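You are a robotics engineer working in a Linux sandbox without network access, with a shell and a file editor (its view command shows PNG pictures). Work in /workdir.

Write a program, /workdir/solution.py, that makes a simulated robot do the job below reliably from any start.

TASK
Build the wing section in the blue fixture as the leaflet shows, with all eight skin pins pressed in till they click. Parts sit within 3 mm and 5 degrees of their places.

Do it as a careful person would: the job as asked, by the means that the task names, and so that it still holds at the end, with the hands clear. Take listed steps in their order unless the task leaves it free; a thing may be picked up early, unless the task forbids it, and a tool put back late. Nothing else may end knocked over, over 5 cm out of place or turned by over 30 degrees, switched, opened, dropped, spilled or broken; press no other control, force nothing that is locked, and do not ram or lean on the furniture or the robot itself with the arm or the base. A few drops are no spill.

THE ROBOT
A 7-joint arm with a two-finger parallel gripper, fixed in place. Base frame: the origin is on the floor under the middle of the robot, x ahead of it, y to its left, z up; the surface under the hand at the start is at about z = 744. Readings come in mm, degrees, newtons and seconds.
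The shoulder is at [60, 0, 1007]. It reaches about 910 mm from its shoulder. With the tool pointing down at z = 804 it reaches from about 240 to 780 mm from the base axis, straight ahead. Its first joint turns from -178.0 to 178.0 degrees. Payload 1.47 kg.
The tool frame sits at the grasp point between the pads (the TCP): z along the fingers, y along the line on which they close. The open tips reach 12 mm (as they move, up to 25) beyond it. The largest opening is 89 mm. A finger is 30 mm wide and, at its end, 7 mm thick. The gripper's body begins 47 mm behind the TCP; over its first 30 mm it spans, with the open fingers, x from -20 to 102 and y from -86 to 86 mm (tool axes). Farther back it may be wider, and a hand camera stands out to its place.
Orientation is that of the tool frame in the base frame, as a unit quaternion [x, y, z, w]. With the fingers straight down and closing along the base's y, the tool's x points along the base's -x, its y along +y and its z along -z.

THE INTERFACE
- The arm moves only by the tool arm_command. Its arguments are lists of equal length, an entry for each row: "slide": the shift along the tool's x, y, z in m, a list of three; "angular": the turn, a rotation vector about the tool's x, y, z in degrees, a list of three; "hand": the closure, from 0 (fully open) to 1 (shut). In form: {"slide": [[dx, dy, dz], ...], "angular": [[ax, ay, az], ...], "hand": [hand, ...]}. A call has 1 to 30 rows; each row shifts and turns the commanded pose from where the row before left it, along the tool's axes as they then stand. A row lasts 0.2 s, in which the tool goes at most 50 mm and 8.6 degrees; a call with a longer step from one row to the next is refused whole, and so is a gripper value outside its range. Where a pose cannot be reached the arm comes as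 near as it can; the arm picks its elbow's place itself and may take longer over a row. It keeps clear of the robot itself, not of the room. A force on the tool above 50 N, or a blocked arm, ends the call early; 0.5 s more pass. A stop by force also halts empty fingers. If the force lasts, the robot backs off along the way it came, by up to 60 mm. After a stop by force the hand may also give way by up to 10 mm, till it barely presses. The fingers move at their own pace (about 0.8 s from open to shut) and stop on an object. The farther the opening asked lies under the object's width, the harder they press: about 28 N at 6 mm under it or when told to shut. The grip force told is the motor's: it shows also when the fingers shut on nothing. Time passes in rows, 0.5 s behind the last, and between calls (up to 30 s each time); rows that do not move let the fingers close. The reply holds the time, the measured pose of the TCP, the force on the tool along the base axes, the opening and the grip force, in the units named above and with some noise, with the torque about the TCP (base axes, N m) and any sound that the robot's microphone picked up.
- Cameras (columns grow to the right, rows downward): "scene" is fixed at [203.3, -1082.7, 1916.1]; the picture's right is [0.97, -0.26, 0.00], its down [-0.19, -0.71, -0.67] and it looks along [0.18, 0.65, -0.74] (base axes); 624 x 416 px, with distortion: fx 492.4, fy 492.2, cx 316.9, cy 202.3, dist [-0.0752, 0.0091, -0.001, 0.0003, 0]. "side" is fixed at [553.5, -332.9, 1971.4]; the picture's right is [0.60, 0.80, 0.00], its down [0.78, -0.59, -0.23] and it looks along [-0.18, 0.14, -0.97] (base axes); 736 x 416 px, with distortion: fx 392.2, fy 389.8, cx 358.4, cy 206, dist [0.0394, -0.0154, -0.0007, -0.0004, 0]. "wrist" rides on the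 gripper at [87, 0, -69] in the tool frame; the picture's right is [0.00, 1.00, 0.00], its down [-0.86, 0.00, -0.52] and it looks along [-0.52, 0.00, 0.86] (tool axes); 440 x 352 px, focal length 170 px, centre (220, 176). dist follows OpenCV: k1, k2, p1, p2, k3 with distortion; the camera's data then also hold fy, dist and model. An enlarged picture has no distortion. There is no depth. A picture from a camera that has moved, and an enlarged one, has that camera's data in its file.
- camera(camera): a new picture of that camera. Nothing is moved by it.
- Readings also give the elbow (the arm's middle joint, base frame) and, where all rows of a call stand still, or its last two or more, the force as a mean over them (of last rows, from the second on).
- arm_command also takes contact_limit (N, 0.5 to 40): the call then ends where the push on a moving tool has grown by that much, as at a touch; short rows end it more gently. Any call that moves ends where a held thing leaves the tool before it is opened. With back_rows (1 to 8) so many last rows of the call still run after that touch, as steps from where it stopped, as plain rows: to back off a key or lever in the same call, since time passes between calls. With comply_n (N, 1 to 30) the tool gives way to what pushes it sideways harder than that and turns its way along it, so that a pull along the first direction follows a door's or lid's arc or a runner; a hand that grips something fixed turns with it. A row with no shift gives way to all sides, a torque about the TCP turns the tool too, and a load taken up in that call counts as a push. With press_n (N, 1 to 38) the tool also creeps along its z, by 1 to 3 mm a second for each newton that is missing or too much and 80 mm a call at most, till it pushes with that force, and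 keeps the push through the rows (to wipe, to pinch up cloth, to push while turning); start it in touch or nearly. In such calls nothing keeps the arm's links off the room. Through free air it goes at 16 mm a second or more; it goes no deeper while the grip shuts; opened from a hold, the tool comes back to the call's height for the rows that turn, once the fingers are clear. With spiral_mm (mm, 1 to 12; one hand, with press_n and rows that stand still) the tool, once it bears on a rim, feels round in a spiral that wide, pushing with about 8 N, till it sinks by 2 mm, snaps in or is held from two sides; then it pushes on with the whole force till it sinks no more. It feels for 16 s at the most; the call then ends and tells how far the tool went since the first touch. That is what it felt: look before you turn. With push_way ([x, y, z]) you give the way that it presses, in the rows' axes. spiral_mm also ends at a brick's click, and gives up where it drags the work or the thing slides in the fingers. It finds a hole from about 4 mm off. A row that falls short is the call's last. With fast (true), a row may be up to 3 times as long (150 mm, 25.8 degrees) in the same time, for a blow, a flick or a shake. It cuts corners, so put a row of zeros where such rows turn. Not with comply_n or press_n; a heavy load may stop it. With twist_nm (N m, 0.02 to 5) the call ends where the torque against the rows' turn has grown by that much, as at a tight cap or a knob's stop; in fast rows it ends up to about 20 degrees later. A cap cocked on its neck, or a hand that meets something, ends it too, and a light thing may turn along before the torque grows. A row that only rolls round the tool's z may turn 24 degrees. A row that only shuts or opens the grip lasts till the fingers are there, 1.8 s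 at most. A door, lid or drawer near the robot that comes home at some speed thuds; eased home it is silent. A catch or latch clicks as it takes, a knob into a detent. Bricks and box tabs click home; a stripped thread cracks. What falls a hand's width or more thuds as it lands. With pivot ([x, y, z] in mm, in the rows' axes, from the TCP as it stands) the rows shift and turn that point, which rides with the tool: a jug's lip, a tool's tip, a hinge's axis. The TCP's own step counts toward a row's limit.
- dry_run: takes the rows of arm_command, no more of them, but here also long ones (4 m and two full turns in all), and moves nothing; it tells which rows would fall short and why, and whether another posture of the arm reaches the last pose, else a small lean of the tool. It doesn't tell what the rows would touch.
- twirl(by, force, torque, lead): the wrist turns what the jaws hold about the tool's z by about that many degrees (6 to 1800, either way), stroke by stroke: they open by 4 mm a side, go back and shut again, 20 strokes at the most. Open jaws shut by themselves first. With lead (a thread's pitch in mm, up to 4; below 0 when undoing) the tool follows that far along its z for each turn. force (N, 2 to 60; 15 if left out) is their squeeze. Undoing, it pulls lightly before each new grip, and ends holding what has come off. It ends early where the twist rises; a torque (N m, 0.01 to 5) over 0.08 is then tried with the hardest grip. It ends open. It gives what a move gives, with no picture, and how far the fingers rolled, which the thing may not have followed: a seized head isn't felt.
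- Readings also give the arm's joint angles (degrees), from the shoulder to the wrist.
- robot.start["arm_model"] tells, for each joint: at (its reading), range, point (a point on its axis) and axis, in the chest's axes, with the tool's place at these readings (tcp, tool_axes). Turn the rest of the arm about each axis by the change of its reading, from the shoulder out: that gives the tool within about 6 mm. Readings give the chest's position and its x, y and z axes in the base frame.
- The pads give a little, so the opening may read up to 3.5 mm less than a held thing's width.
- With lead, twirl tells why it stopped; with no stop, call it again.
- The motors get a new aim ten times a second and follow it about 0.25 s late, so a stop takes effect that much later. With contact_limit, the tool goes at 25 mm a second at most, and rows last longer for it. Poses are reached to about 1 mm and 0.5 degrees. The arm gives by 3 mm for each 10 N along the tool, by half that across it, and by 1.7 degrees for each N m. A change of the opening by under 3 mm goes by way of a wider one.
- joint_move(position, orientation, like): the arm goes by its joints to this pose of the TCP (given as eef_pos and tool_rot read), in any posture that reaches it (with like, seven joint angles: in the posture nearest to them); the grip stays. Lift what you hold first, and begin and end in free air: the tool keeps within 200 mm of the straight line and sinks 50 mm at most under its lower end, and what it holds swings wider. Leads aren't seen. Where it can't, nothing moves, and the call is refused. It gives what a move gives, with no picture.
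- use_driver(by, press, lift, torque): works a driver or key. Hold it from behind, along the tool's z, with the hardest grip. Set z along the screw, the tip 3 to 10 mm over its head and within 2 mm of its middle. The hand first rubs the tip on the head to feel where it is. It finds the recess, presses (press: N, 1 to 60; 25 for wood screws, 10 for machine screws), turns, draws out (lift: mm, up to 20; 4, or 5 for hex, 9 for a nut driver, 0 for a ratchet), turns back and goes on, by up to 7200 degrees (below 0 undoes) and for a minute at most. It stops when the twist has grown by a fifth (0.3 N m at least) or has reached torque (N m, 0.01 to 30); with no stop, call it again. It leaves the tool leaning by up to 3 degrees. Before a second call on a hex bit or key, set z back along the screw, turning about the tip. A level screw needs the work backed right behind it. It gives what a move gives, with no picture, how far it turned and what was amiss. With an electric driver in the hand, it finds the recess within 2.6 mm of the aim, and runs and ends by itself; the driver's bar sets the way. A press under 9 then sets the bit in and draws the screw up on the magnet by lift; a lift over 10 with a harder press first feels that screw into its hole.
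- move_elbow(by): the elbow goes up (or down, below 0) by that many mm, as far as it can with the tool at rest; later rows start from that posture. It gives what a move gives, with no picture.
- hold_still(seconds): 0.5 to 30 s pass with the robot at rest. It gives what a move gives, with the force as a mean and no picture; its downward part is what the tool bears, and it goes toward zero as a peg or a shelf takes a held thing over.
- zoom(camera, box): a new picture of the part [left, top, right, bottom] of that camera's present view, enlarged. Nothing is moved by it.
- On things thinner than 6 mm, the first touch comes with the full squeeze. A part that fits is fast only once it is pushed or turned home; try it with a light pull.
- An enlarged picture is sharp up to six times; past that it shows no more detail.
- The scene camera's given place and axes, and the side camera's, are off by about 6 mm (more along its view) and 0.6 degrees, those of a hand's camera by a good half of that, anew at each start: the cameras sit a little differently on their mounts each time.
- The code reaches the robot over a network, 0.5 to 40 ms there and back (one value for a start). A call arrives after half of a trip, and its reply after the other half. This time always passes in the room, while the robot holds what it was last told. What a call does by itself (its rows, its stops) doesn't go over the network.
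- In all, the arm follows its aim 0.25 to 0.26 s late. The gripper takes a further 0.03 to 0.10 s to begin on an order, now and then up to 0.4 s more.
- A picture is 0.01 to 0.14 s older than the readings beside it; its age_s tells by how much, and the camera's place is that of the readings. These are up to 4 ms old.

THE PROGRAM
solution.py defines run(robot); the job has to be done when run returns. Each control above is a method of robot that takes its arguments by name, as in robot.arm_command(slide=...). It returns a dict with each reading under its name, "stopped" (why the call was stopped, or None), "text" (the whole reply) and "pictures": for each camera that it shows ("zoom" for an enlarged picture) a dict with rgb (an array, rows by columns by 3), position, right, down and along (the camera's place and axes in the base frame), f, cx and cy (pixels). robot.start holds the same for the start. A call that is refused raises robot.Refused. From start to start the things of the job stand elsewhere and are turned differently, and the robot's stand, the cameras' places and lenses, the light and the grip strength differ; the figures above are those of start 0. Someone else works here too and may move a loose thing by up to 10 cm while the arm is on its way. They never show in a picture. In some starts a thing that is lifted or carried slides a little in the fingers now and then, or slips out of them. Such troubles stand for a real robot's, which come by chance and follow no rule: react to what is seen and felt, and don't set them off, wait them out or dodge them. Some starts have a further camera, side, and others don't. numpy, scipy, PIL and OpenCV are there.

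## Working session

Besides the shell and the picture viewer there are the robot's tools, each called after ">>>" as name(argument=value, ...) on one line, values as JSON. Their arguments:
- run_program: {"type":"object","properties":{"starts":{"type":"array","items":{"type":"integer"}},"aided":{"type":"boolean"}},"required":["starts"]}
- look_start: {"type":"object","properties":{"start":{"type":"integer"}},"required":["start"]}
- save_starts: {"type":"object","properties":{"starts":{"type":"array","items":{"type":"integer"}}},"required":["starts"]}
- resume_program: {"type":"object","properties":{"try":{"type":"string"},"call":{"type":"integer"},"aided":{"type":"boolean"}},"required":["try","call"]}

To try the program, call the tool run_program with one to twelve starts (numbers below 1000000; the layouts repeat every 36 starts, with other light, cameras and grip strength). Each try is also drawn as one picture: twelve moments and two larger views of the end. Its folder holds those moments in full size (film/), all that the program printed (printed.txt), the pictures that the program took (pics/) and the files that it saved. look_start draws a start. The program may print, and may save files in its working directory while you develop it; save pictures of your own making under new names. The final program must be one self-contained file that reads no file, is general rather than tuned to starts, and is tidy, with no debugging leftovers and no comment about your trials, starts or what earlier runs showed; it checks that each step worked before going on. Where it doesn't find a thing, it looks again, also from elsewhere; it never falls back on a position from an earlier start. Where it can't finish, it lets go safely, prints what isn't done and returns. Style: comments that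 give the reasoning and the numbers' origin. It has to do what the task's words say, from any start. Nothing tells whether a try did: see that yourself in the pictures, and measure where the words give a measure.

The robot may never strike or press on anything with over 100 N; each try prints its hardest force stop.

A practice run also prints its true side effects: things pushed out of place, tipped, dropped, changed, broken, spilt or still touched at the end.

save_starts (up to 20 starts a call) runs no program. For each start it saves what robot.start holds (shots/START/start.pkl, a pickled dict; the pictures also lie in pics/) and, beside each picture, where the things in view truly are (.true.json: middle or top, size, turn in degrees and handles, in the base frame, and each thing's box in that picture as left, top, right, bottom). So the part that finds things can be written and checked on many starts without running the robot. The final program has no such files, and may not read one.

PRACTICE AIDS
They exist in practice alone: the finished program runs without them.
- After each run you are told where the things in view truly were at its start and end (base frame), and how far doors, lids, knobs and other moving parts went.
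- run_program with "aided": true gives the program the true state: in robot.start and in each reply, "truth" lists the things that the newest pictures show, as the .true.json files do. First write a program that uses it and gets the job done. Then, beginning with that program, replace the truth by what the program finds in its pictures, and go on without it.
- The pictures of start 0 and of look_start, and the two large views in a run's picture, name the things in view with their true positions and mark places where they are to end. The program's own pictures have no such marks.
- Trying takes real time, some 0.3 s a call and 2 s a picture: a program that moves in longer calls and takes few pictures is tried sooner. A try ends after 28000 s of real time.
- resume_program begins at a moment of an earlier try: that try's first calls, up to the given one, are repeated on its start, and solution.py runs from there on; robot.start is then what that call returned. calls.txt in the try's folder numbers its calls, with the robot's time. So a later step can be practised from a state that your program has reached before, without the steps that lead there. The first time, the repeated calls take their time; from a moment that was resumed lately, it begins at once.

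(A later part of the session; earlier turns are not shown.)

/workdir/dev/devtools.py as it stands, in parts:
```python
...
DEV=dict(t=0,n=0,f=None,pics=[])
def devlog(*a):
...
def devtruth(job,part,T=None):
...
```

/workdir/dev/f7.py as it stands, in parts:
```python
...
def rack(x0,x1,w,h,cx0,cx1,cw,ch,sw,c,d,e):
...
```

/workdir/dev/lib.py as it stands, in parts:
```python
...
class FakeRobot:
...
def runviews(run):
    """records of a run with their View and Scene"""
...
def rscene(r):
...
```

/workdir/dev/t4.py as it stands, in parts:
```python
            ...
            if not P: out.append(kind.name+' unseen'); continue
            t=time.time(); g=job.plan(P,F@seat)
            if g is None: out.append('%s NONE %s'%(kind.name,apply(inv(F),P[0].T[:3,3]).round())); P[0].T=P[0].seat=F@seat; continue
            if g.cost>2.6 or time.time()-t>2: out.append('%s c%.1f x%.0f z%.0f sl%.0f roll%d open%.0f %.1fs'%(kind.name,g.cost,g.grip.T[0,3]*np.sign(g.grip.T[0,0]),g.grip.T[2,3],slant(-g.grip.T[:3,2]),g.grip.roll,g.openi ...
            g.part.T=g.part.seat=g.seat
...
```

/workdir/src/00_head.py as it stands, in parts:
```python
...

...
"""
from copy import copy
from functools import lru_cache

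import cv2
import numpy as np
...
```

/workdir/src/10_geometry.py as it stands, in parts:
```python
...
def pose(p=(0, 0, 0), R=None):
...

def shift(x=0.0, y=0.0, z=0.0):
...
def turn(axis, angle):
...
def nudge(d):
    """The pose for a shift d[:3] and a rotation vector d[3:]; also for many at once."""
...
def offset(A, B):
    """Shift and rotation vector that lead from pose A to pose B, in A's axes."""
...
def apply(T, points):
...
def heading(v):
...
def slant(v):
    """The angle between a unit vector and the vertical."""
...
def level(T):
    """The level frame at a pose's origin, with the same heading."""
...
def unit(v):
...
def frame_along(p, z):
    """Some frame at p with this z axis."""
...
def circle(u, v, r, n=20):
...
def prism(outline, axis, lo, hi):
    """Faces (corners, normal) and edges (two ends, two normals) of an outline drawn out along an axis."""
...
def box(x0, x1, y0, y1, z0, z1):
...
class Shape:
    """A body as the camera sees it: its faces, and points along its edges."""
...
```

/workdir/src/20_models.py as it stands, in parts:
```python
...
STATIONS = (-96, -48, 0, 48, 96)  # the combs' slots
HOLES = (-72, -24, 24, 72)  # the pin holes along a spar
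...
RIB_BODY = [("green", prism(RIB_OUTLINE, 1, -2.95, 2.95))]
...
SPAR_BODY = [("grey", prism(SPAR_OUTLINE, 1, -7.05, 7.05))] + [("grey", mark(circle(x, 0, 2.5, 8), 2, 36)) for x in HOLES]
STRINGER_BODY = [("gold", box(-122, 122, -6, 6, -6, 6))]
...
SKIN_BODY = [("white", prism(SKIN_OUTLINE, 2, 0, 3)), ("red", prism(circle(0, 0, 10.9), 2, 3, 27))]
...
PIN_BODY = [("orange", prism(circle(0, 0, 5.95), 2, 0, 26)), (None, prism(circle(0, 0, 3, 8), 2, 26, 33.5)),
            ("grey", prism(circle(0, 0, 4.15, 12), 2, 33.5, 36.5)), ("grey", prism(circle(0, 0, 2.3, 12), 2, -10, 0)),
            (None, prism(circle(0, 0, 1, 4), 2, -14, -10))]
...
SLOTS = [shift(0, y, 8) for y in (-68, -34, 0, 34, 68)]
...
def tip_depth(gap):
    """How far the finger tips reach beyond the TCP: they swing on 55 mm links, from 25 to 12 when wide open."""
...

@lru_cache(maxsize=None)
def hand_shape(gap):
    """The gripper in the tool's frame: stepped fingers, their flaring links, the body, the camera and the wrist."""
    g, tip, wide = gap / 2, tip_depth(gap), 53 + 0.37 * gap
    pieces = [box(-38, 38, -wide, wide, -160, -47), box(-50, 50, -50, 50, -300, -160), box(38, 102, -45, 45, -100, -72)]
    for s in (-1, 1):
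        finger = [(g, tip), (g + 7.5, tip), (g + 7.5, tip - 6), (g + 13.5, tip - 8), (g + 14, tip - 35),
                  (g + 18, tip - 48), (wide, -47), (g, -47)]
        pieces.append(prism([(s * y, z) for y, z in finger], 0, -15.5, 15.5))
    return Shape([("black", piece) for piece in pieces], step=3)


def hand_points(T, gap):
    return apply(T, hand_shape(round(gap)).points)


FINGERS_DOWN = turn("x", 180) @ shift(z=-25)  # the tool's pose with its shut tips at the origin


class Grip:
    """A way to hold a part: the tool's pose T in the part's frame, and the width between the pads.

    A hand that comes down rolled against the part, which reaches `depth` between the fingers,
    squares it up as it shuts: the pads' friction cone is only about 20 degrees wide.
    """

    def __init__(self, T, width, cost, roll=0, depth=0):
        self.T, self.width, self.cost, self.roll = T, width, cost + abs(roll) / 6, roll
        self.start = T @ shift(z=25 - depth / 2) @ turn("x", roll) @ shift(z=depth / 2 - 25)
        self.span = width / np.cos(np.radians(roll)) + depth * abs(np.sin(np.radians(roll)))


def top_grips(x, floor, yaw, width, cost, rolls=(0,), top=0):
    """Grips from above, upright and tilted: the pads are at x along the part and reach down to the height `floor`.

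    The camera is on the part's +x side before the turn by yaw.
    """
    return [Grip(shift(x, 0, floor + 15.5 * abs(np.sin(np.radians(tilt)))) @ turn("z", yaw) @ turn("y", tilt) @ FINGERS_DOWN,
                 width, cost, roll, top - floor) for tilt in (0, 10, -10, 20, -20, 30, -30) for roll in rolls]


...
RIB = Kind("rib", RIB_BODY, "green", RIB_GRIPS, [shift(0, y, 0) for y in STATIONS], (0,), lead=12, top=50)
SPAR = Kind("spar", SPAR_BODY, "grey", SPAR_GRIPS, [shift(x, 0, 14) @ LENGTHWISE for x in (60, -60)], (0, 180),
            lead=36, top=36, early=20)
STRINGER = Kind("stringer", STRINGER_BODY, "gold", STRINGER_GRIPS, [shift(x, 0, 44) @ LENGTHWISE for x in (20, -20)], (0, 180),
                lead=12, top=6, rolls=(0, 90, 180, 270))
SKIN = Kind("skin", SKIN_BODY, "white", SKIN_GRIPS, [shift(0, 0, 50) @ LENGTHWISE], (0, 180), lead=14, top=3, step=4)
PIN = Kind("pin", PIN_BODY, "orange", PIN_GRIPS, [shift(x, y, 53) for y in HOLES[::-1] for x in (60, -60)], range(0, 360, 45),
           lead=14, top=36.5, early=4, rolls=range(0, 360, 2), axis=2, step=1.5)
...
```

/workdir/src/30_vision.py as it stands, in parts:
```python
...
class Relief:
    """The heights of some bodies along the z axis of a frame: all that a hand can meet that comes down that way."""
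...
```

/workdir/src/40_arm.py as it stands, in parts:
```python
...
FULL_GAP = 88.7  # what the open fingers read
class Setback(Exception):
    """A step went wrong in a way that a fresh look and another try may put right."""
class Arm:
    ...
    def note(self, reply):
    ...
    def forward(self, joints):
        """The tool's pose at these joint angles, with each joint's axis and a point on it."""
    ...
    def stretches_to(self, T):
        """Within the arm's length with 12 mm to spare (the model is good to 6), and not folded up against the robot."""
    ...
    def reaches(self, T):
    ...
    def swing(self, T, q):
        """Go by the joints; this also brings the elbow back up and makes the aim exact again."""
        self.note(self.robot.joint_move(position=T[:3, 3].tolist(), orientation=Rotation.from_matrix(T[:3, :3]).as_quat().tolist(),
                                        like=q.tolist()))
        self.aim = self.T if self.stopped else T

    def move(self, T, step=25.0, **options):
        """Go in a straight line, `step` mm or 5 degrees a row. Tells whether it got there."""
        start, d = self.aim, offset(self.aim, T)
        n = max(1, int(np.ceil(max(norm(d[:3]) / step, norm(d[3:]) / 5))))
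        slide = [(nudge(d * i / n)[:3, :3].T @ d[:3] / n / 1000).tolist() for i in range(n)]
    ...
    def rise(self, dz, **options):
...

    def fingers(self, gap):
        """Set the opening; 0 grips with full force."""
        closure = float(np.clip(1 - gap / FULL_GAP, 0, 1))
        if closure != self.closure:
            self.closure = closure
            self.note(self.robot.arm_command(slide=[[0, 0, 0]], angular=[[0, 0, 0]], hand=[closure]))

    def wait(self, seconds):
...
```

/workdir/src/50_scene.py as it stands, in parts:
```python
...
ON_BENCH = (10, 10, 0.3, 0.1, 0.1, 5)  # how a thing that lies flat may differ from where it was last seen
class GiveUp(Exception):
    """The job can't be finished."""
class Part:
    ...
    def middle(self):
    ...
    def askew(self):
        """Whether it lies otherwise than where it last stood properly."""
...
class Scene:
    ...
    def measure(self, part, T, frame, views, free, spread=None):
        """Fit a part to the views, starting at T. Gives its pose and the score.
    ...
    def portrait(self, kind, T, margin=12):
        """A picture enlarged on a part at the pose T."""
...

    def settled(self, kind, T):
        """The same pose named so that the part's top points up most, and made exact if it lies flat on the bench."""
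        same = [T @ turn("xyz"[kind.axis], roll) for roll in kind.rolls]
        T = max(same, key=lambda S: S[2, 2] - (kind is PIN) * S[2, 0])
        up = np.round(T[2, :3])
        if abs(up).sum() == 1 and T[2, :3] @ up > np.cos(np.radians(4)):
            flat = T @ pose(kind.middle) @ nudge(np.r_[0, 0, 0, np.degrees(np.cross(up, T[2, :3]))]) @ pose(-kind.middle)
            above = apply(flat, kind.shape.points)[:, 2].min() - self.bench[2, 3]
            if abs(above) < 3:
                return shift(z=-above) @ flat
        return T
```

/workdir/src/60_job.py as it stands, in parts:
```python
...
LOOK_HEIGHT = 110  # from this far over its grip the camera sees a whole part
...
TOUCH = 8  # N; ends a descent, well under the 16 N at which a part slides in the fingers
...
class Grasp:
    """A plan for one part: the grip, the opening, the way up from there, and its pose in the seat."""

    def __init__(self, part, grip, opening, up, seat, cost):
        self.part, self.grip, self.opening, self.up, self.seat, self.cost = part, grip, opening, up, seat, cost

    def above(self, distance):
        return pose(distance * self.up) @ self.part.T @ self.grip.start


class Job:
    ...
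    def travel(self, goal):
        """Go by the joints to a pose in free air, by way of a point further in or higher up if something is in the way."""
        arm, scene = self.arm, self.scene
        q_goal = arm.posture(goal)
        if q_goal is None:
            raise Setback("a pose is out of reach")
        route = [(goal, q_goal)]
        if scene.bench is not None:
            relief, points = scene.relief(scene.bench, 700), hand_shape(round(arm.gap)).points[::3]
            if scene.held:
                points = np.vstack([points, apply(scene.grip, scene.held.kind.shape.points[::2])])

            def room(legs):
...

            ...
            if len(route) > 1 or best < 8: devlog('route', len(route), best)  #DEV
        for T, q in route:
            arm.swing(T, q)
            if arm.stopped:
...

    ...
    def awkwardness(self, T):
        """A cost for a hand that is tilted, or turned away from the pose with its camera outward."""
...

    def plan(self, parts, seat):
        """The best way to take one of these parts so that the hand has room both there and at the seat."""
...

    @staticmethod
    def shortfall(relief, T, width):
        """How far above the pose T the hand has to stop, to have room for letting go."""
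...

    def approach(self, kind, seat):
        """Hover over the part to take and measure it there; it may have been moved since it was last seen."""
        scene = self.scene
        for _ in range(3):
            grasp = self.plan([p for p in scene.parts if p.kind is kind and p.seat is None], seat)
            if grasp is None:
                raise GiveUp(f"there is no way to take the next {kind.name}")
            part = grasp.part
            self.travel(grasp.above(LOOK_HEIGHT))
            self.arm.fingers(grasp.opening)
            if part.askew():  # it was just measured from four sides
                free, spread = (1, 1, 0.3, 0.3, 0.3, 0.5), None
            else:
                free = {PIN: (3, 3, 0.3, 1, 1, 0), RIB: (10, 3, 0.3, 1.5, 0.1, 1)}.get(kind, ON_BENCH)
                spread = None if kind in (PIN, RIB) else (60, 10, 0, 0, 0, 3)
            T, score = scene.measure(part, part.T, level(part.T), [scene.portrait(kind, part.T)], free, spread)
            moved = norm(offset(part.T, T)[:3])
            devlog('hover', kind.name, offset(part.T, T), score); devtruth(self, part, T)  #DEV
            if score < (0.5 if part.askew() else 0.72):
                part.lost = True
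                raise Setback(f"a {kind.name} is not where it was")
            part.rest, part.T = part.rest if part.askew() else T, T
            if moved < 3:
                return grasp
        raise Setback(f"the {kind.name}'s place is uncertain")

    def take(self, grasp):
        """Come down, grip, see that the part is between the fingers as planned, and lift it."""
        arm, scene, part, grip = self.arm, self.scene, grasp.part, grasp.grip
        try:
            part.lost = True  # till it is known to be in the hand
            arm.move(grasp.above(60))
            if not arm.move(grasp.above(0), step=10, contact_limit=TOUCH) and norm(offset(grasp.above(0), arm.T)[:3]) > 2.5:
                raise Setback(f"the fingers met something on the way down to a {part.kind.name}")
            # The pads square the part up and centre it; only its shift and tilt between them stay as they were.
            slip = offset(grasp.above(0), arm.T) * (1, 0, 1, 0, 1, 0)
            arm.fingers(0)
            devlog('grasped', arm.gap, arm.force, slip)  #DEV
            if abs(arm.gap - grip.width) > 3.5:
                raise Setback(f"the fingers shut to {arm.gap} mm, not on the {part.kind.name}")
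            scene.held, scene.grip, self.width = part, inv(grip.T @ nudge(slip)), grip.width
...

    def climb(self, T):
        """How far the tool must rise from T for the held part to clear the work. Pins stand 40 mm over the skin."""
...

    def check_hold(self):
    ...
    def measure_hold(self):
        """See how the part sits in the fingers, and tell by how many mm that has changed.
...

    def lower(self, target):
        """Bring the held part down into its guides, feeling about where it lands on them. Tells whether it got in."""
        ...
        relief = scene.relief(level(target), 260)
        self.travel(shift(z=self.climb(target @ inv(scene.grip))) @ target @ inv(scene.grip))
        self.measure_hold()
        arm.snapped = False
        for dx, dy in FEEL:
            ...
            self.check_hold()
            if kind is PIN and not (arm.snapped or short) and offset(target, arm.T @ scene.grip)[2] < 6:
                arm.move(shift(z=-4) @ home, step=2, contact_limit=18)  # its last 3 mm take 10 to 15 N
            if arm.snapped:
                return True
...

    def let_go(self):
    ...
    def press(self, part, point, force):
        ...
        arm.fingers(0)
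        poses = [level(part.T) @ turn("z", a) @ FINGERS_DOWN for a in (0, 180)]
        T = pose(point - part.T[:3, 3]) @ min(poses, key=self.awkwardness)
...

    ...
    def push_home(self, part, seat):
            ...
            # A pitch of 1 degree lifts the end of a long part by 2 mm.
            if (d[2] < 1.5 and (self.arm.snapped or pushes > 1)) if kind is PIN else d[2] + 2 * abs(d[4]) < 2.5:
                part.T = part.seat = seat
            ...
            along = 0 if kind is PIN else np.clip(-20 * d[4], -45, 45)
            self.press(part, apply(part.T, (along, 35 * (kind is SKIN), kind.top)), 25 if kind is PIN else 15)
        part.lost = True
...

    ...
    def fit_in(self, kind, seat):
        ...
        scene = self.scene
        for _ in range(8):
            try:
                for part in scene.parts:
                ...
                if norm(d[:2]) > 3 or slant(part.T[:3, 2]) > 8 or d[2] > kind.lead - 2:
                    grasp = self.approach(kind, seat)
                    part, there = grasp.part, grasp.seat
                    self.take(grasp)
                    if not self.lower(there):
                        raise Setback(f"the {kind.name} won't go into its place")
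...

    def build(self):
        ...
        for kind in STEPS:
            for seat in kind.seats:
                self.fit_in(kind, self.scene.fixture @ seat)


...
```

View /workdir/pics/s1.png

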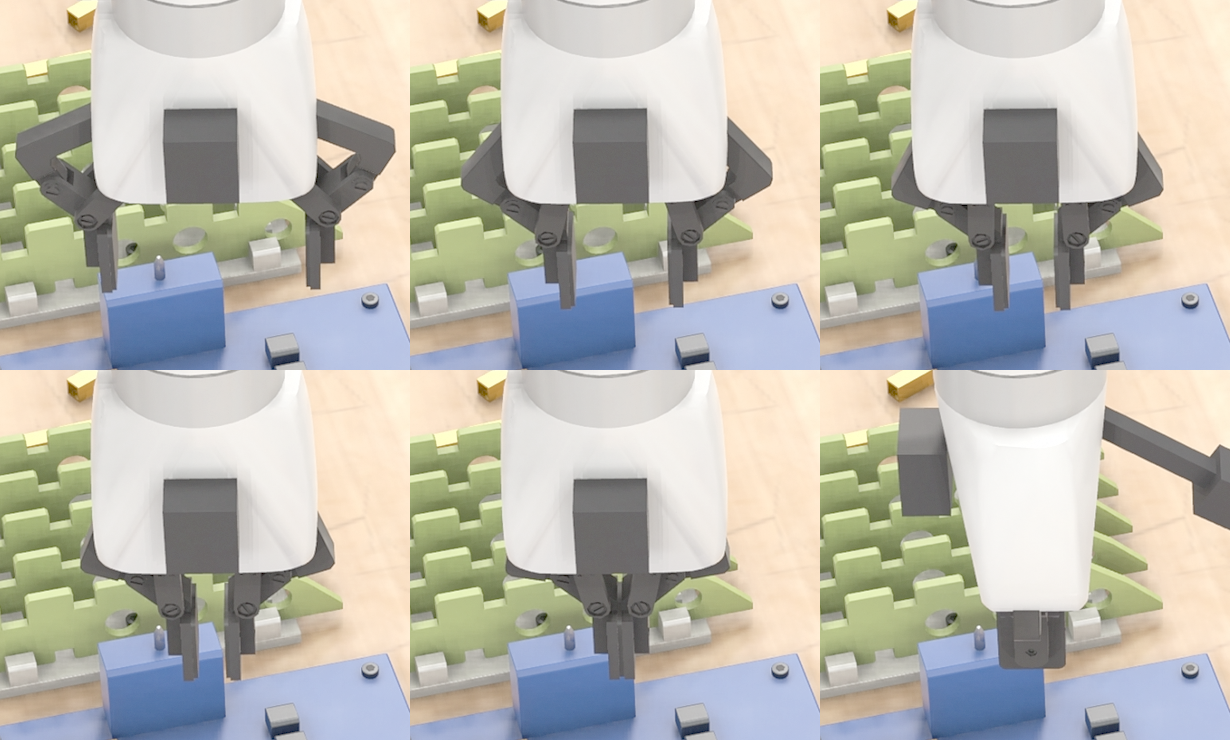

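```bash
cd /workdir; python3 - <<'E'
p='src/20_models.py'; s=open(p).read()
i=s.index('@lru_cache')
s=s[:i]+'''@lru_cache(maxsize=None)
def hand_shape(gap):
    """The gripper in the tool's frame: finger plates, the narrower links behind them, the body and the wrist."""
    g, tip, wide = gap / 2, tip_depth(gap), 53 + 0.37 * gap
    pieces = [box(-30, 30, -wide, wide, -90, -47), box(-38, 38, -wide, wide, -160, -90), box(-50, 50, -50, 50, -300, -160)]
    link = [(g, tip - 7), (g + 13.5, tip - 7), (g + 14, tip - 35), (g + 18, tip - 48), (wide, -47), (g, -47)]
    for s in (-1, 1):
        pieces += [box(-15.5, 15.5, s * g, s * (g + 7.5), tip - 40, tip), prism([(s * y, z) for y, z in link], 0, -10, 10)]
    return Shape([("black", piece) for piece in pieces], step=3)


CAMERA_HOUSING = Shape([("black", box(70, 102, -25, 25, -100, -58))], step=6)


def hand_points(T, gap):
    """Points all over the hand at the pose T, to test its room with."""
    return apply(T, np.vstack([hand_shape(round(gap)).points, CAMERA_HOUSING.points]))


def fingers_down(width=0):
    """The tool's pose with the tips at the origin, when the fingers are that far apart."""
    return turn("x", 180) @ shift(z=-tip_depth(width))


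class Grip:
    """A way to hold a part: the tool's pose T in the part's frame, and the width between the pads."""

    def __init__(self, T, width, cost, sink=0, drag=False):
        self.T, self.width, self.cost = T, width, cost
        self.start, self.span = T, width  # the pose that the open hand comes to, and what lies between its fingers
        self.sink = sink  # it goes this much deeper if nothing stops it
        self.drag = drag  # too weak or too far off balance to lift the part


def top_grips(x, floor, yaw, width, cost, tilts=(0, 10, -10, 20, -20, 30, -30), drag=False):
    """Grips from above: the pads are at x along the part and reach down to the height `floor`.

    The camera is on the part's +x side before the turn by yaw. Tilted grips reach farther.
    """
    return [Grip(shift(x, 0, floor + 15.5 * abs(np.sin(np.radians(tilt)))) @ turn("z", yaw) @ turn("y", tilt) @ fingers_down(width),
                 width, cost, drag=drag) for tilt in tilts]


def rolled_grips(x, top, width, cost, tilts=(0, 15, -15)):
    """Grips that come down at an angle to a part's sides and turn it about its bottom edge as they shut.

    They stand up a part that leans, or that lies flat with room under its top edge; the pads slide readily,
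    as their friction cone is only about 20 degrees wide. The open tips must pass the top edge by `overlap`.
    """
    grips = []
    for roll, overlap in ((12, 22), (12, 14), (22, 14), (30, 12), (30, 7), (40, 12), (40, 7)):
        span = width * np.cos(np.radians(roll)) + 2 * top * np.sin(np.radians(roll))
        floor = top * np.cos(np.radians(roll)) - overlap - (25 - tip_depth(span + 7))
        for yaw, side in ((0, 1), (0, -1), (180, 1), (180, -1)):
            for grip in top_grips(x, floor, yaw, width, cost + roll / 6 + 12 / overlap + (yaw > 0) * np.sign(x) / 2, tilts):
                grip.start, grip.span = turn("x", side * roll) @ grip.T, span
                grips.append(grip)
    return grips


def corner_grip(T, tilt, width, cost):
    """A grip for a part that has fallen over with T's x axis down; the pads' corners reach down to T's origin.

    The fingers lean by `tilt` from the part's own vertical, so they can both take it and stand it up.
    """
    return Grip(T @ turn("y", -tilt) @ shift(-15.5) @ turn("z", 180) @ fingers_down(width), width, cost, sink=2)


def side_grips(x, half, width, cost):
    """Grips across the height of a part that lies on its side, the tips 1 mm short of the bench."""
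    return [Grip(shift(x, 0, width / 2) @ turn("x", 90 * s) @ shift(z=1 - half) @ turn("z", yaw) @ fingers_down(width), width, cost)
            for s in (1, -1) for yaw in (0, 180)]


class Kind:
    """What the program knows about one sort of part."""

    def __init__(self, name, body, colour, grips, handles, seats, turns, lead, top, early=0.0, rolls=(0,), axis=0, step=3.0):
        self.name, self.shape, self.colour = name, Shape(body, step), colour
        self.grips = grips  # to put it in with
        self.handles = handles  # only to move it about on the bench
        self.seats = seats  # in the fixture's frame
        self.turns = [turn("z", a) for a in turns]  # turns about the vertical that leave it the same
        self.rolls, self.axis = rolls, axis  # the same about its long axis (0: x, 2: z)
        self.lead = lead  # from first meeting its guides to its seat
        self.top = top  # where it can be pressed on
        self.early = early  # it stands by itself this far above its seat and can be pushed home from there
        self.middle = self.shape.points[self.shape.colours == colour].mean(0)
        self.ridge = np.array([(x, 0, top) for x in (range(-100, 101, 2) if axis == 0 else [0])])


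def rib_kind():
    """Held 25 mm behind its middle, a rib shows its tail to the camera. Lying flat, it can be held by the middle tooth."""
    grips = [grip for x, floor, cost in ((25, 24, 0), (5, 24, 1), (45, 24, 1), (-15, 24, 1.5), (-40, 24, 2), (25, 39, 3),
                                         (-15, 39, 4), (70, 14, 4), (-78, 14, 5), (100, 8, 7))
             for yaw in (0, 180) for grip in top_grips(x, floor, yaw, 6, cost + yaw / 180)]
    grips += [grip for x, top, cost in ((25, 50, 0), (0, 50, 0.5), (-25, 50, 1), (-85, 42, 4), (100, 36, 6))
              for grip in rolled_grips(x, top, 6, cost)]
    grips += [corner_grip(shift(x, s * depth, 39.5 + (5 + depth) * np.tan(np.radians(tilt))) @ turn("z", 90 * s), tilt, width, cost)
              for s in (1, -1) for depth, tilt, cost in ((2, 30, 7), (2, 40, 8), (0, 50, 10)) for x, width in ((0, 27.2),)]
    # The middle slot comes first: there a leaning hand would meet a dowel, so it is no seat to be left with.
    return Kind("rib", RIB_BODY, "green", grips, side_grips(0, 3, 50, 0) + side_grips(39, 3, 50, 2),
                [shift(0, y, 0) for y in sorted(STATIONS, key=abs)], (0,), lead=12, top=50)


def spar_kind():
    """At 24 mm from the middle the fingers go down between two ribs and the camera sees the spar's end.

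    From about 70 mm off the middle its weight begins to turn it between the pads.
    """
    grips = [grip for x in range(-78, 79, 6) for floor in (10, 19) for s in (1, -1)
             for grip in top_grips(x, floor, 90 - 90 * s, 14, (x / 40) ** 2 + (s * x < 20) + (floor - 10) / 10)]
    grips += [grip for x in (-72, -48, -24, 0, 24, 48, 72) for grip in rolled_grips(x, 36, 14, (x / 40) ** 2, (0, 15, -15, 30, -30))]
    handles = [grip for x in (0, 24, -24, 48, -48) for grip in side_grips(x, 7, 36, (x / 24) ** 2)]
    handles += [grip for x in (-112, -96, -48, 0, 48, 96, 112) for floor in (10, 29) for yaw in (0, 180)
                for grip in top_grips(x, floor, yaw, 14, abs(x) / 50 + floor / 15, (0, 25, -25), drag=True)]
    return Kind("spar", SPAR_BODY, "grey", grips, handles, [shift(x, 0, 14) @ turn("z", 90) for x in (60, -60)], (0, 180),
                lead=36, top=36, early=20)


def stringer_kind():
    grips = [grip for x in (-78, -66, -48, -24, 0, 24, 48, 66, 78) for s in (1, -1)
             for grip in top_grips(x, -3.5, 90 - 90 * s, 12, (x / 50) ** 2 + 2 * (s * x < 20))]
    handles = [grip for x in (-124, -112, -96, -48, 0, 48, 96, 112, 124) for floor in (-3.5, 3) for yaw in (0, 180)
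               for grip in top_grips(x, floor, yaw, 12, abs(x) / 50 + 3 * (floor > 0), (0, 25, -25), drag=True)]
    return Kind("stringer", STRINGER_BODY, "gold", grips, handles, [shift(x, 0, 44) @ turn("z", 90) for x in (20, -20)], (0, 180),
                lead=12, top=6, rolls=(0, 90, 180, 270))


def skin_kind():
    grips = [grip for yaw in range(0, 360, 30) for grip in top_grips(0, 7, yaw, 22, 0.5 * (yaw % 180 > 0))]
    return Kind("skin", SKIN_BODY, "white", grips, [], [shift(0, 0, 50) @ turn("z", 90)], (0, 180), lead=14, top=3, step=4)


def pin_kind():
    grips = [grip for yaw in range(0, 360, 45) for grip in top_grips(0, 5, yaw, 12, 0)]
    grips += [corner_grip(shift(5, 0, z), tilt, 12, 2) for tilt, z in ((30, 17), (40, 20))]
    lying = [shift(5, 0, z) @ turn("y", -90) @ turn("z", yaw) for z, yaw in ((13, 0), (13, 180), (11, 90), (11, -90))]
    handles = [Grip(T @ fingers_down(width), width, cost) for T, width, cost in zip(lying, (12, 12, 50, 50), (0, 0, 4, 4))]
    return Kind("pin", PIN_BODY, "orange", grips, handles, [shift(x, y, 53) for y in HOLES[::-1] for x in (60, -60)], range(0, 360, 45),
                lead=14, top=36.5, early=4, rolls=range(0, 360, 2), axis=2, step=1.5)


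STEPS = RIB, SPAR, STRINGER, SKIN, PIN = rib_kind(), spar_kind(), stringer_kind(), skin_kind(), pin_kind()  # the leaflet's order
'''
open(p,'w').write(s)

p='src/40_arm.py'; s=open(p).read()
s=s.replace('''        self.note(self.robot.joint_move(position=T[:3, 3].tolist(), orientation=Rotation.from_matrix(T[:3, :3]).as_quat().tolist(),
                                        like=q.tolist()))
''','''        try:
            self.note(self.robot.joint_move(position=T[:3, 3].tolist(), orientation=Rotation.from_matrix(T[:3, :3]).as_quat().tolist(),
                                            like=q.tolist()))
        except self.robot.Refused as why:
            devlog('REFUSED', why)  #DEV
            self.move(T, contact_limit=15)  # the straight way, by touch
            return
''')
open(p,'w').write(s)

p='src/50_scene.py'; s=open(p).read()
i=s.index('    def settled(')
s=s[:i]+'''    def laid_flat(self, kind, T):
        """The nearest pose in which the part lies flat on the bench."""
        up = np.eye(3)[np.argmax(abs(T[2, :3]))]
        axis = np.cross(up * np.sign(T[2, :3] @ up), T[2, :3])
        flat = T @ pose(kind.middle) @ nudge(np.r_[0, 0, 0, unit(axis) * np.degrees(np.arcsin(norm(axis)))]) @ pose(-kind.middle)
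        return shift(z=self.bench[2, 3] - apply(flat, kind.shape.points)[:, 2].min()) @ flat

    def settled(self, kind, T):
        """The same pose named so that the part's top points up most, and made exact if it lies flat on the bench."""
        same = [T @ turn("xyz"[kind.axis], roll) for roll in kind.rolls]
        T = max(same, key=lambda S: S[2, 2] - (kind is PIN) * S[2, 0])
        flat = self.laid_flat(kind, T)
        return flat if norm(apply(flat, kind.shape.points) - apply(T, kind.shape.points), axis=1).max() < 3.5 else T

    def on_bench(self, points, margin):
        x, y, _ = apply(inv(self.bench), points).T
        x0, x1, y0, y1 = self.extent
        return min(x.min() - x0, x1 - x.max(), y.min() - y0, y1 - y.max()) > margin

    def under_stray(self, part, points):
        """Whether another part that lies askew covers any of these points."""
        strays = [(p.kind.shape, p.T) for p in self.parts if p is not part and p.seat is None and p.askew()]
        return bool(strays) and Relief(strays, pose(points.mean(0)), 150).room(points, 0) < 0
'''
open(p,'w').write(s)

p='src/60_job.py'; s=open(p).read()
s=s.replace("FINGERS_DOWN","fingers_down()")
s=s.replace("hand_shape(round(arm.gap)).points[::3]","hand_points(np.eye(4), arm.gap)[::3]")
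s=s.replace('''    def __init__(self, part, grip, opening, up, seat, cost):
        self.part, self.grip, self.opening, self.up, self.seat, self.cost = part, grip, opening, up, seat, cost
''','''    def __init__(self, part, grip, opening, up, cost):
        self.part, self.grip, self.opening, self.up, self.cost = part, grip, opening, up, cost
        self.goal = None
''').replace("and its pose in the seat.","and the pose to bring it to.")
i=s.index('    def plan('); j=s.index('    @staticmethod')
s=s[:i]+'''    def grasps(self, parts, grips, without=()):
        """All ways to take one of these parts for which the hand has room and reach, the best first."""
        arm, scene, options, reliefs, ready = self.arm, self.scene, [], {}, []
        for part in parts:  # one that lies askew goes first, as it may be in the way
            if not scene.under_stray(part, apply(part.T, part.kind.ridge)) or part.askew():
                starts = part.T @ np.array([grip.start for grip in grips])
                costs = self.awkwardness(starts) - 20 * part.askew()
                options += [(cost + grip.cost, part, grip) for cost, grip, lean in zip(costs, grips, slant(-starts[..., 2])) if lean < 63]
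        for cost, part, grip in sorted(options, key=lambda option: option[0]):
            while ready and ready[0].cost <= cost:
                yield ready.pop(0)
            T = part.T @ grip.start
            if not arm.stretches_to(T):
                continue
            # The hand comes the steepest way that keeps the part between the open fingers.
            up = unit(np.round(25 * ((0, 0, 1) - T[2, 1] * T[:3, 1])) / 25)
            key = part, *up
            if key not in reliefs:
                reliefs[key] = scene.relief(frame_along(part.middle(), up), 300, without)
            # (opening to spare, room beside the fingers, cost): a finger's place is good to 1.5 mm.
            for spare, margin, penalty in ((14, 5, 0), (10, 3, 0.5), (7, 2, 1.5), (5, 1, 3.5)):
                opening = min(grip.span + spare, FULL_GAP)
                if reliefs[key].room(hand_points(T, opening), margin) > 0.5:
                    if arm.reaches(T) and arm.reaches(pose(LOOK_HEIGHT * up) @ T):
                        ready = sorted(ready + [Grasp(part, grip, opening, up, cost + penalty)], key=lambda grasp: grasp.cost)
                    break
        yield from ready

    def plan(self, parts, seat, without=()):
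        """The best way to take one of these parts so that the hand also has room at the seat."""
        arm, scene, kind, best, best_cost = self.arm, self.scene, parts[0].kind, None, np.inf
        parts = [p for p in parts if not scene.under_stray(without[0] if without else p, apply(seat, kind.ridge - (0, 0, kind.top)))]
        at_seat = {part: scene.relief(level(seat), 260, [part, *without]) for part in parts}
        for grasp in self.grasps(parts, kind.grips, without):
            if grasp.cost >= best_cost:
                break
            for same in kind.turns:
                there = seat @ same @ grasp.grip.T
                short = self.shortfall(at_seat[grasp.part], there, grasp.grip.width)
                cost = grasp.cost + (short > 0) + self.awkwardness(there) / 2
                if short <= kind.early and cost < best_cost and arm.reaches(there) and arm.reaches(shift(z=70) @ there):
                    best, best_cost, grasp.goal = grasp, cost, seat @ same
        return best

    def places_for(self, grasp):
        """Where a part might be moved to, the nearest first, each with the poses that it passes on the bench."""
        scene, part, kind = self.scene, grasp.part, grasp.part.kind
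        if grasp.grip.drag:
            for distance in (30, 60, 100, 150):
                for way in circle(0, 0, 1, 12):
                    yield [shift(*(s * way)) @ part.T for s in range(5, distance + 1, 5)]
            return
        flat = scene.laid_flat(kind, part.T)
        flat = shift(*-apply(flat, kind.middle)[:2]) @ flat
        if abs(flat[2, 1]) > 0.9:  # on its side: with its top edge over the rack's end, a finger gets under that edge
            edge = turn("z", 90 - heading(flat[:, 2])) @ flat
            yield [scene.rack @ shift(10, 92 - kind.top + kind.middle[2], 21.5 - scene.bench[2, 3]) @ edge]
        x0, x1, y0, y1 = scene.extent
        spots = [apply(scene.bench, (x, y, 0))[:2] for x in np.arange(x0, x1, 50) for y in np.arange(y0, y1, 50)]
        for spot in sorted(spots, key=lambda spot: norm(spot - part.middle()[:2])):
            for yaw in (0, 45, -45, 90, -90, 135, -135, 180):
                yield [shift(*spot) @ turn("z", yaw) @ flat]

    def plan_aside(self, parts, seat):
        """For parts that can't be taken as they lie: a way to move one to where it can be, or else out of the way."""
        arm, scene, kind, fallback = self.arm, self.scene, parts[0].kind, None
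        for part in sorted(parts, key=lambda p: not p.askew()):
            relief, trials = scene.relief(scene.bench, 700, [part]), 0
            for grasp in islice(self.grasps([part], kind.handles + kind.grips * part.askew()), 4):
                for path in self.places_for(grasp):
                    goal, T = path[-1], path[-1] @ grasp.grip.T
                    points = apply(goal, kind.shape.points)
                    margin = 3 if grasp.grip.drag else 15
                    if not (arm.stretches_to(T) and scene.on_bench(points, 40) and relief.room(points, margin) > -1
                            and all(relief.room(np.vstack([apply(S, kind.shape.points), hand_points(S @ grasp.grip.T, grasp.opening)]), 0) > -1
                                    for S in path) and arm.reaches(T) and arm.reaches(shift(z=100) @ T)):
                        continue
                    grasp = copy(grasp)
                    grasp.goal, trials = goal, trials + 1
                    if self.plan([Part(kind, goal)], seat, [part]):
                        return grasp
                    if part.askew() and not grasp.grip.drag and apply(part.T, kind.shape.points)[:, 2].max() > scene.bench[2, 3] + 16:
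                        fallback = fallback or grasp
                    if trials % 15 == 0:
                        break
        return fallback

'''+s[j:]
i=s.index('    def approach('); j=s.index('    def climb(')
s=s[:i]+'''    def approach(self, kind, seat):
        """Hover over the part to take and measure it there; it may have been moved since it was last seen.

        Gives the grasp, and whether it leads to the seat or only to a better place on the bench.
        """
        scene = self.scene
        for _ in range(3):
            loose = [p for p in scene.parts if p.kind is kind and p.seat is None]
            direct = self.plan(loose, seat)
            grasp = direct or self.plan_aside(loose, seat)
            if grasp is None:
                raise GiveUp(f"there is no way to take the next {kind.name}")
            part = grasp.part
            devgrasp(self, grasp, direct)  #DEV
            self.travel(grasp.above(LOOK_HEIGHT))
            self.arm.fingers(grasp.opening)
            if part.askew():  # it was just measured from four sides
                free, spread = (1, 1, 0.3, 0.3, 0.3, 0.5), None
            else:
                free = {PIN: (3, 3, 0.3, 1, 1, 0), RIB: (10, 3, 0.3, 1.5, 0.1, 1)}.get(kind, ON_BENCH)
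                spread = None if kind in (PIN, RIB) else (60, 10, 0, 0, 0, 3)
            T, score = scene.measure(part, part.T, level(part.T), [scene.portrait(kind, part.T)], free, spread)
            moved = norm(offset(part.T, T)[:3])
            devlog('hover', kind.name, offset(part.T, T), score); devtruth(self, part, T)  #DEV
            if score < (0.5 if part.askew() else 0.72):
                part.lost = True
                raise Setback(f"a {kind.name} is not where it was")
            part.rest, part.T = part.rest if part.askew() else T, T
            if moved < 3:
                return grasp, direct is not None
        raise Setback(f"the {kind.name}'s place is uncertain")

    def take(self, grasp):
        """Come down, grip, and see that the part is between the fingers as planned."""
        arm, scene, part, grip = self.arm, self.scene, grasp.part, grasp.grip
        try:
            part.lost = True  # till it is known to be in the hand
            arm.move(grasp.above(60))
            if not arm.move(grasp.above(0), step=10, contact_limit=TOUCH) and norm(offset(grasp.above(0), arm.T)[:3]) > 2.5:
                raise Setback(f"the fingers met something on the way down to a {part.kind.name}")
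            if grip.sink and not arm.stopped:
                arm.move(grasp.above(-grip.sink), step=1, contact_limit=3)
            # The pads square the part up and centre it; only its shift and tilt between them stay as they were.
            slip = offset(grasp.above(0), arm.T) * (1, 0, 1, 0, 1, 0)
            if grip.span > grip.width:  # slowly, so that the part has time to turn
                arm.fingers(grip.width + 3, rows=round((grip.span - grip.width) / 4))
            arm.fingers(0)
            devlog('grasped', arm.gap, arm.force, slip)  #DEV
            if abs(arm.gap - grip.width) > 3.5:
                raise Setback(f"the fingers shut to {arm.gap} mm, not on the {part.kind.name}")
            scene.held, scene.grip, self.width = part, inv(grip.T @ nudge(slip)), grip.width
            if self.measure_hold() > (10 if grip.span == grip.width else 25):
                raise Setback(f"the {part.kind.name} does not lie between the fingers as planned")
        except Setback:
            scene.held = None
            arm.fingers(grasp.opening)
            arm.move(pose(70 * grasp.up) @ arm.aim)
            raise
        part.lost = False

    def lift(self, grasp):
        arm = self.arm
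        arm.move(pose(15 * grasp.up) @ arm.aim, step=8)
        self.check_hold()
        arm.rise(self.climb(arm.aim))
        devdrop(self, 'lift')  #DEV
        self.check_hold()

    def move_aside(self, grasp):
        """Drag or carry the held part to its goal on the bench."""
        arm, scene, part = self.arm, self.scene, grasp.part
        if grasp.grip.drag:
            arm.move(pose(grasp.goal[:3, 3] - part.T[:3, 3] + (0, 0, 1)) @ arm.aim, step=5, contact_limit=15)
        else:
            self.lift(grasp)
            self.carry_over(grasp.goal)
            arm.move(shift(z=12) @ grasp.goal @ inv(scene.grip), step=12)
            arm.rise(-25, step=3, contact_limit=4)
        self.let_go()
        part.lost = True

'''+s[j:]
s=s.replace('''    def lower(self, target):''','''    def carry_over(self, target):
        home = target @ inv(self.scene.grip)
        self.travel(shift(z=self.climb(home)) @ home)
        self.measure_hold()

    def lower(self, target):''')
s=s.replace('''        self.travel(shift(z=self.climb(target @ inv(scene.grip))) @ target @ inv(scene.grip))
        self.measure_hold()
''','''        self.carry_over(target)
''')
s=s.replace('''            if kind is PIN and not (arm.snapped or short) and offset(target, arm.T @ scene.grip)[2] < 6:
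                arm.move(shift(z=-4) @ home, step=2, contact_limit=18)  # its last 3 mm take 10 to 15 N
''','''            if kind is PIN and not short and offset(target, arm.T @ scene.grip)[2] < 7:
                for _ in range(2):  # its last 3 mm take about 10 N, and the snap itself may end a push
                    arm.move(shift(z=-8) @ home, step=2, contact_limit=14)
                    devlog('push', offset(target, arm.T @ scene.grip), arm.force, bool(arm.stopped))  #DEV
                    if arm.force[2] > 8:
                        break
''')
s=s.replace("(d[2] < 1.5 and (self.arm.snapped","(d[2] < 1 and (self.arm.snapped").replace("25 if kind is PIN else 15","20 + 5 * pushes if kind is PIN else 15")
s=s.replace('''                    grasp = self.approach(kind, seat)
                    part, there = grasp.part, grasp.seat
                    self.take(grasp)
''','''                    grasp, direct = self.approach(kind, seat)
                    self.take(grasp)
                    if not direct:
                        self.move_aside(grasp)
                        continue
                    part, there = grasp.part, grasp.goal
                    self.lift(grasp)
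''')
s=s.replace('''        for T, q in route:
            arm.swing(T, q)''','''        devdrop(self, 'travel', route)  #DEV
        for T, q in route:
            arm.swing(T, q)''')
s=s.replace("for _ in range(8):\n            try:","for _ in range(12):\n            try:")
s=s.replace('''            for seat in kind.seats:
''','''            if devstop(self, kind): return  #DEV
            for seat in kind.seats:
''')
open(p,'w').write(s)
p='src/00_head.py'; s=open(p).read(); s=s.replace("from functools import lru_cache\n","from functools import lru_cache\nfrom itertools import islice\n"); open(p,'w').write(s)
p='src/40_arm.py'; s=open(p).read()
s=s.replace('''    def fingers(self, gap):
        """Set the opening; 0 grips with full force."""
        closure = float(np.clip(1 - gap / FULL_GAP, 0, 1))
        if closure != self.closure:
            self.closure = closure
            self.note(self.robot.arm_command(slide=[[0, 0, 0]], angular=[[0, 0, 0]], hand=[closure]))
''','''    def fingers(self, gap, rows=1):
        """Set the opening, in so many steps; 0 grips with full force."""
        before, self.closure = self.closure, float(np.clip(1 - gap / FULL_GAP, 0, 1))
        if before != self.closure:
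            steps = np.linspace(before, self.closure, max(rows, 1) + 1)[1:].tolist()
            self.note(self.robot.arm_command(slide=[[0, 0, 0]] * len(steps), angular=[[0, 0, 0]] * len(steps), hand=steps))
''')
open(p,'w').write(s)
E
cat >> dev/devtools.py <<'E'
def devgrasp(job,g,direct):
    F=inv(job.scene.fixture); d=offset(g.grip.T,g.grip.start)
    devlog('plan' if direct else 'ASIDE', g.part.kind.name, apply(F,g.part.T[:3,3]).round(), 'grip', g.grip.T[:3,3].round(), 'z', g.grip.T[:3,2].round(1), 'w', g.grip.width, 'roll', round(norm(d[3:])), 'slant', round(float(slant(-g.above(0)[:3,2]))), 'open', round(g.opening), 'cost', float(g.cost), *(() if direct else ('drag' if g.grip.drag else 'carry', apply(F,g.goal[:3,3]).round())))
DROP=dict(kinds=None,p=0,most=0,n=0)
def devsetup(job):
    if 'rng' not in DROP:
        seed=int(abs(np.sum(job.robot.start['pictures']['wrist']['rgb'].astype(np.int64))))+DROP.get('salt',0); DROP['rng']=np.random.default_rng(seed)
        if DROP['kinds']: DROP['kind']=DROP['kinds'][DROP['rng'].integers(len(DROP['kinds']))]; devlog('DROPS',DROP['kind'])
def devstop(job,kind):
    devsetup(job)
    if DROP['kinds'] and DROP.get('stop',True):
        names=[k.name for k in STEPS]
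        return names.index(kind.name)>max(names.index(k) for k in DROP['kind'].split())
def devdrop(job,where,route=None):
    part=job.scene.held
    if not DROP['kinds'] or part is None or part.kind.name not in DROP['kind'].split() or DROP['n']>=DROP['most']: return
    if id(part) in DROP.setdefault('done',[]) or DROP['rng'].random()>DROP['p']*(0.5 if where=='lift' else 1): return
    arm=job.arm; DROP['n']+=1; DROP['done'].append(id(part))
    if route:
        s=DROP['rng'].uniform(.1,1); q=arm.joints+s*(route[0][1]-arm.joints); T=arm.forward(q)[0]; arm.swing(T,q)
    devlog('DROP',part.kind.name,where,apply(inv(job.scene.fixture),(arm.T@job.scene.grip)[:3,3]).round())
    arm.fingers(job.width+DROP['rng'].uniform(3,8)); arm.fingers(0); job.check_hold()
E
sed -i 's/g.grip.roll/0/; s/g.seat/g.goal/; s/g=job.plan(P,F@seat)/g=job.plan(P,F@seat)/' dev/t4.py; python3 dev/t4.py 3 5 8 17 | cut -c1-400
cat > dev/t5.py <<'E'
exec(open('dev/lib.py').read())
def rjob(run,k=-1):
    R=runviews(run); sc=rscene(R[k]); job=Job(FakeRobot(0)); sc.arm=job.arm; job.scene=sc; sc.extent=(-202,380,-612,582); return job,sc
if __name__=='__main__':
    job,sc=rjob('011_start17')
    part=[p for p in sc.parts if p.kind is RIB and p.seat is None and abs(p.T[2,2])<.5][0]; part.rest=sc.rack@SLOTS[3]
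    for p in sc.parts:
        if p.kind is RIB and p is not part: p.seat=p.T
    for g in islice(job.grasps([part],RIB.grips),6): devgrasp(job,g,True)
    seat=sc.fixture@shift(0,96,0)
    t=time.time(); g=job.plan([part],seat); print(time.time()-t); devgrasp(job,g,True)
    t=time.time(); g=job.plan_aside([part],seat); print(time.time()-t); devgrasp(job,g,False)
    job,sc=rjob('011_start5'); P=[p for p in sc.parts if p.kind is STRINGER and p.T[2,3]<760]; seat=sc.fixture@STRINGER.seats[1]
    t=time.time(); g=job.plan(P,seat); print(time.time()-t,g);  g=job.plan_aside(P,seat); print(time.time()-t); devgrasp(job,g,False)
    P=[p for p in sc.parts if p.kind is SPAR][:1]; P[0].seat=None; seat=P[0].T; P[0].T=sc.laid_flat(SPAR,sc.bench@shift(0,-220,7)@turn('x',90))
    t=time.time(); g=job.plan(P,seat); print(time.time()-t,g);  g=job.plan_aside(P,seat); print(time.time()-t); devgrasp(job,g,False)
    P[0].T=g.goal; devgrasp(job,job.plan(P,seat),True)
E
python3 dev/t5.py
```

```text
3 12s spar c4.0 x24 z35 sl0 roll0 open19 7.3s
5 6s stringer c3.9 x24 z21 sl0 roll0 open17 0.4s | stringer c4.7 x36 z26 sl30 roll0 open26 0.2s
8 5s spar c5.4 x30 z41 sl15 roll0 open43 0.5s
17 6s pin c3.8 x-9 z34 sl30 roll0 open26 0.2s
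plan rib 1. 300. 13  grip -0. 26. 54  z 0. -0.6 -0.8 w 27.20 roll 0 slant 50 open 32 cost -1.90
plan rib 1. 300. 13  grip -0. 29. 50  z 0. -0.8 -0.6 w 27.20 roll 0 slant 40 open 32 cost -1.15
0.5134055614471436Traceback (most recent call last):
  File "/workdir/dev/t5.py", line 11, in <module>
    t=time.time(); g=job.plan([part],seat); print(time.time()-t); devgrasp(job,g,True)
                                                                  ~~~~~~~~^^^^^^^^^^^^
  File "/workdir/dev/devtools.py", line 27, in devgrasp
    F=inv(job.scene.fixture); d=offset(g.grip.T,g.grip.start)
                                       ^^^^^^
AttributeError: 'NoneType' object has no attribute 'grip'
```

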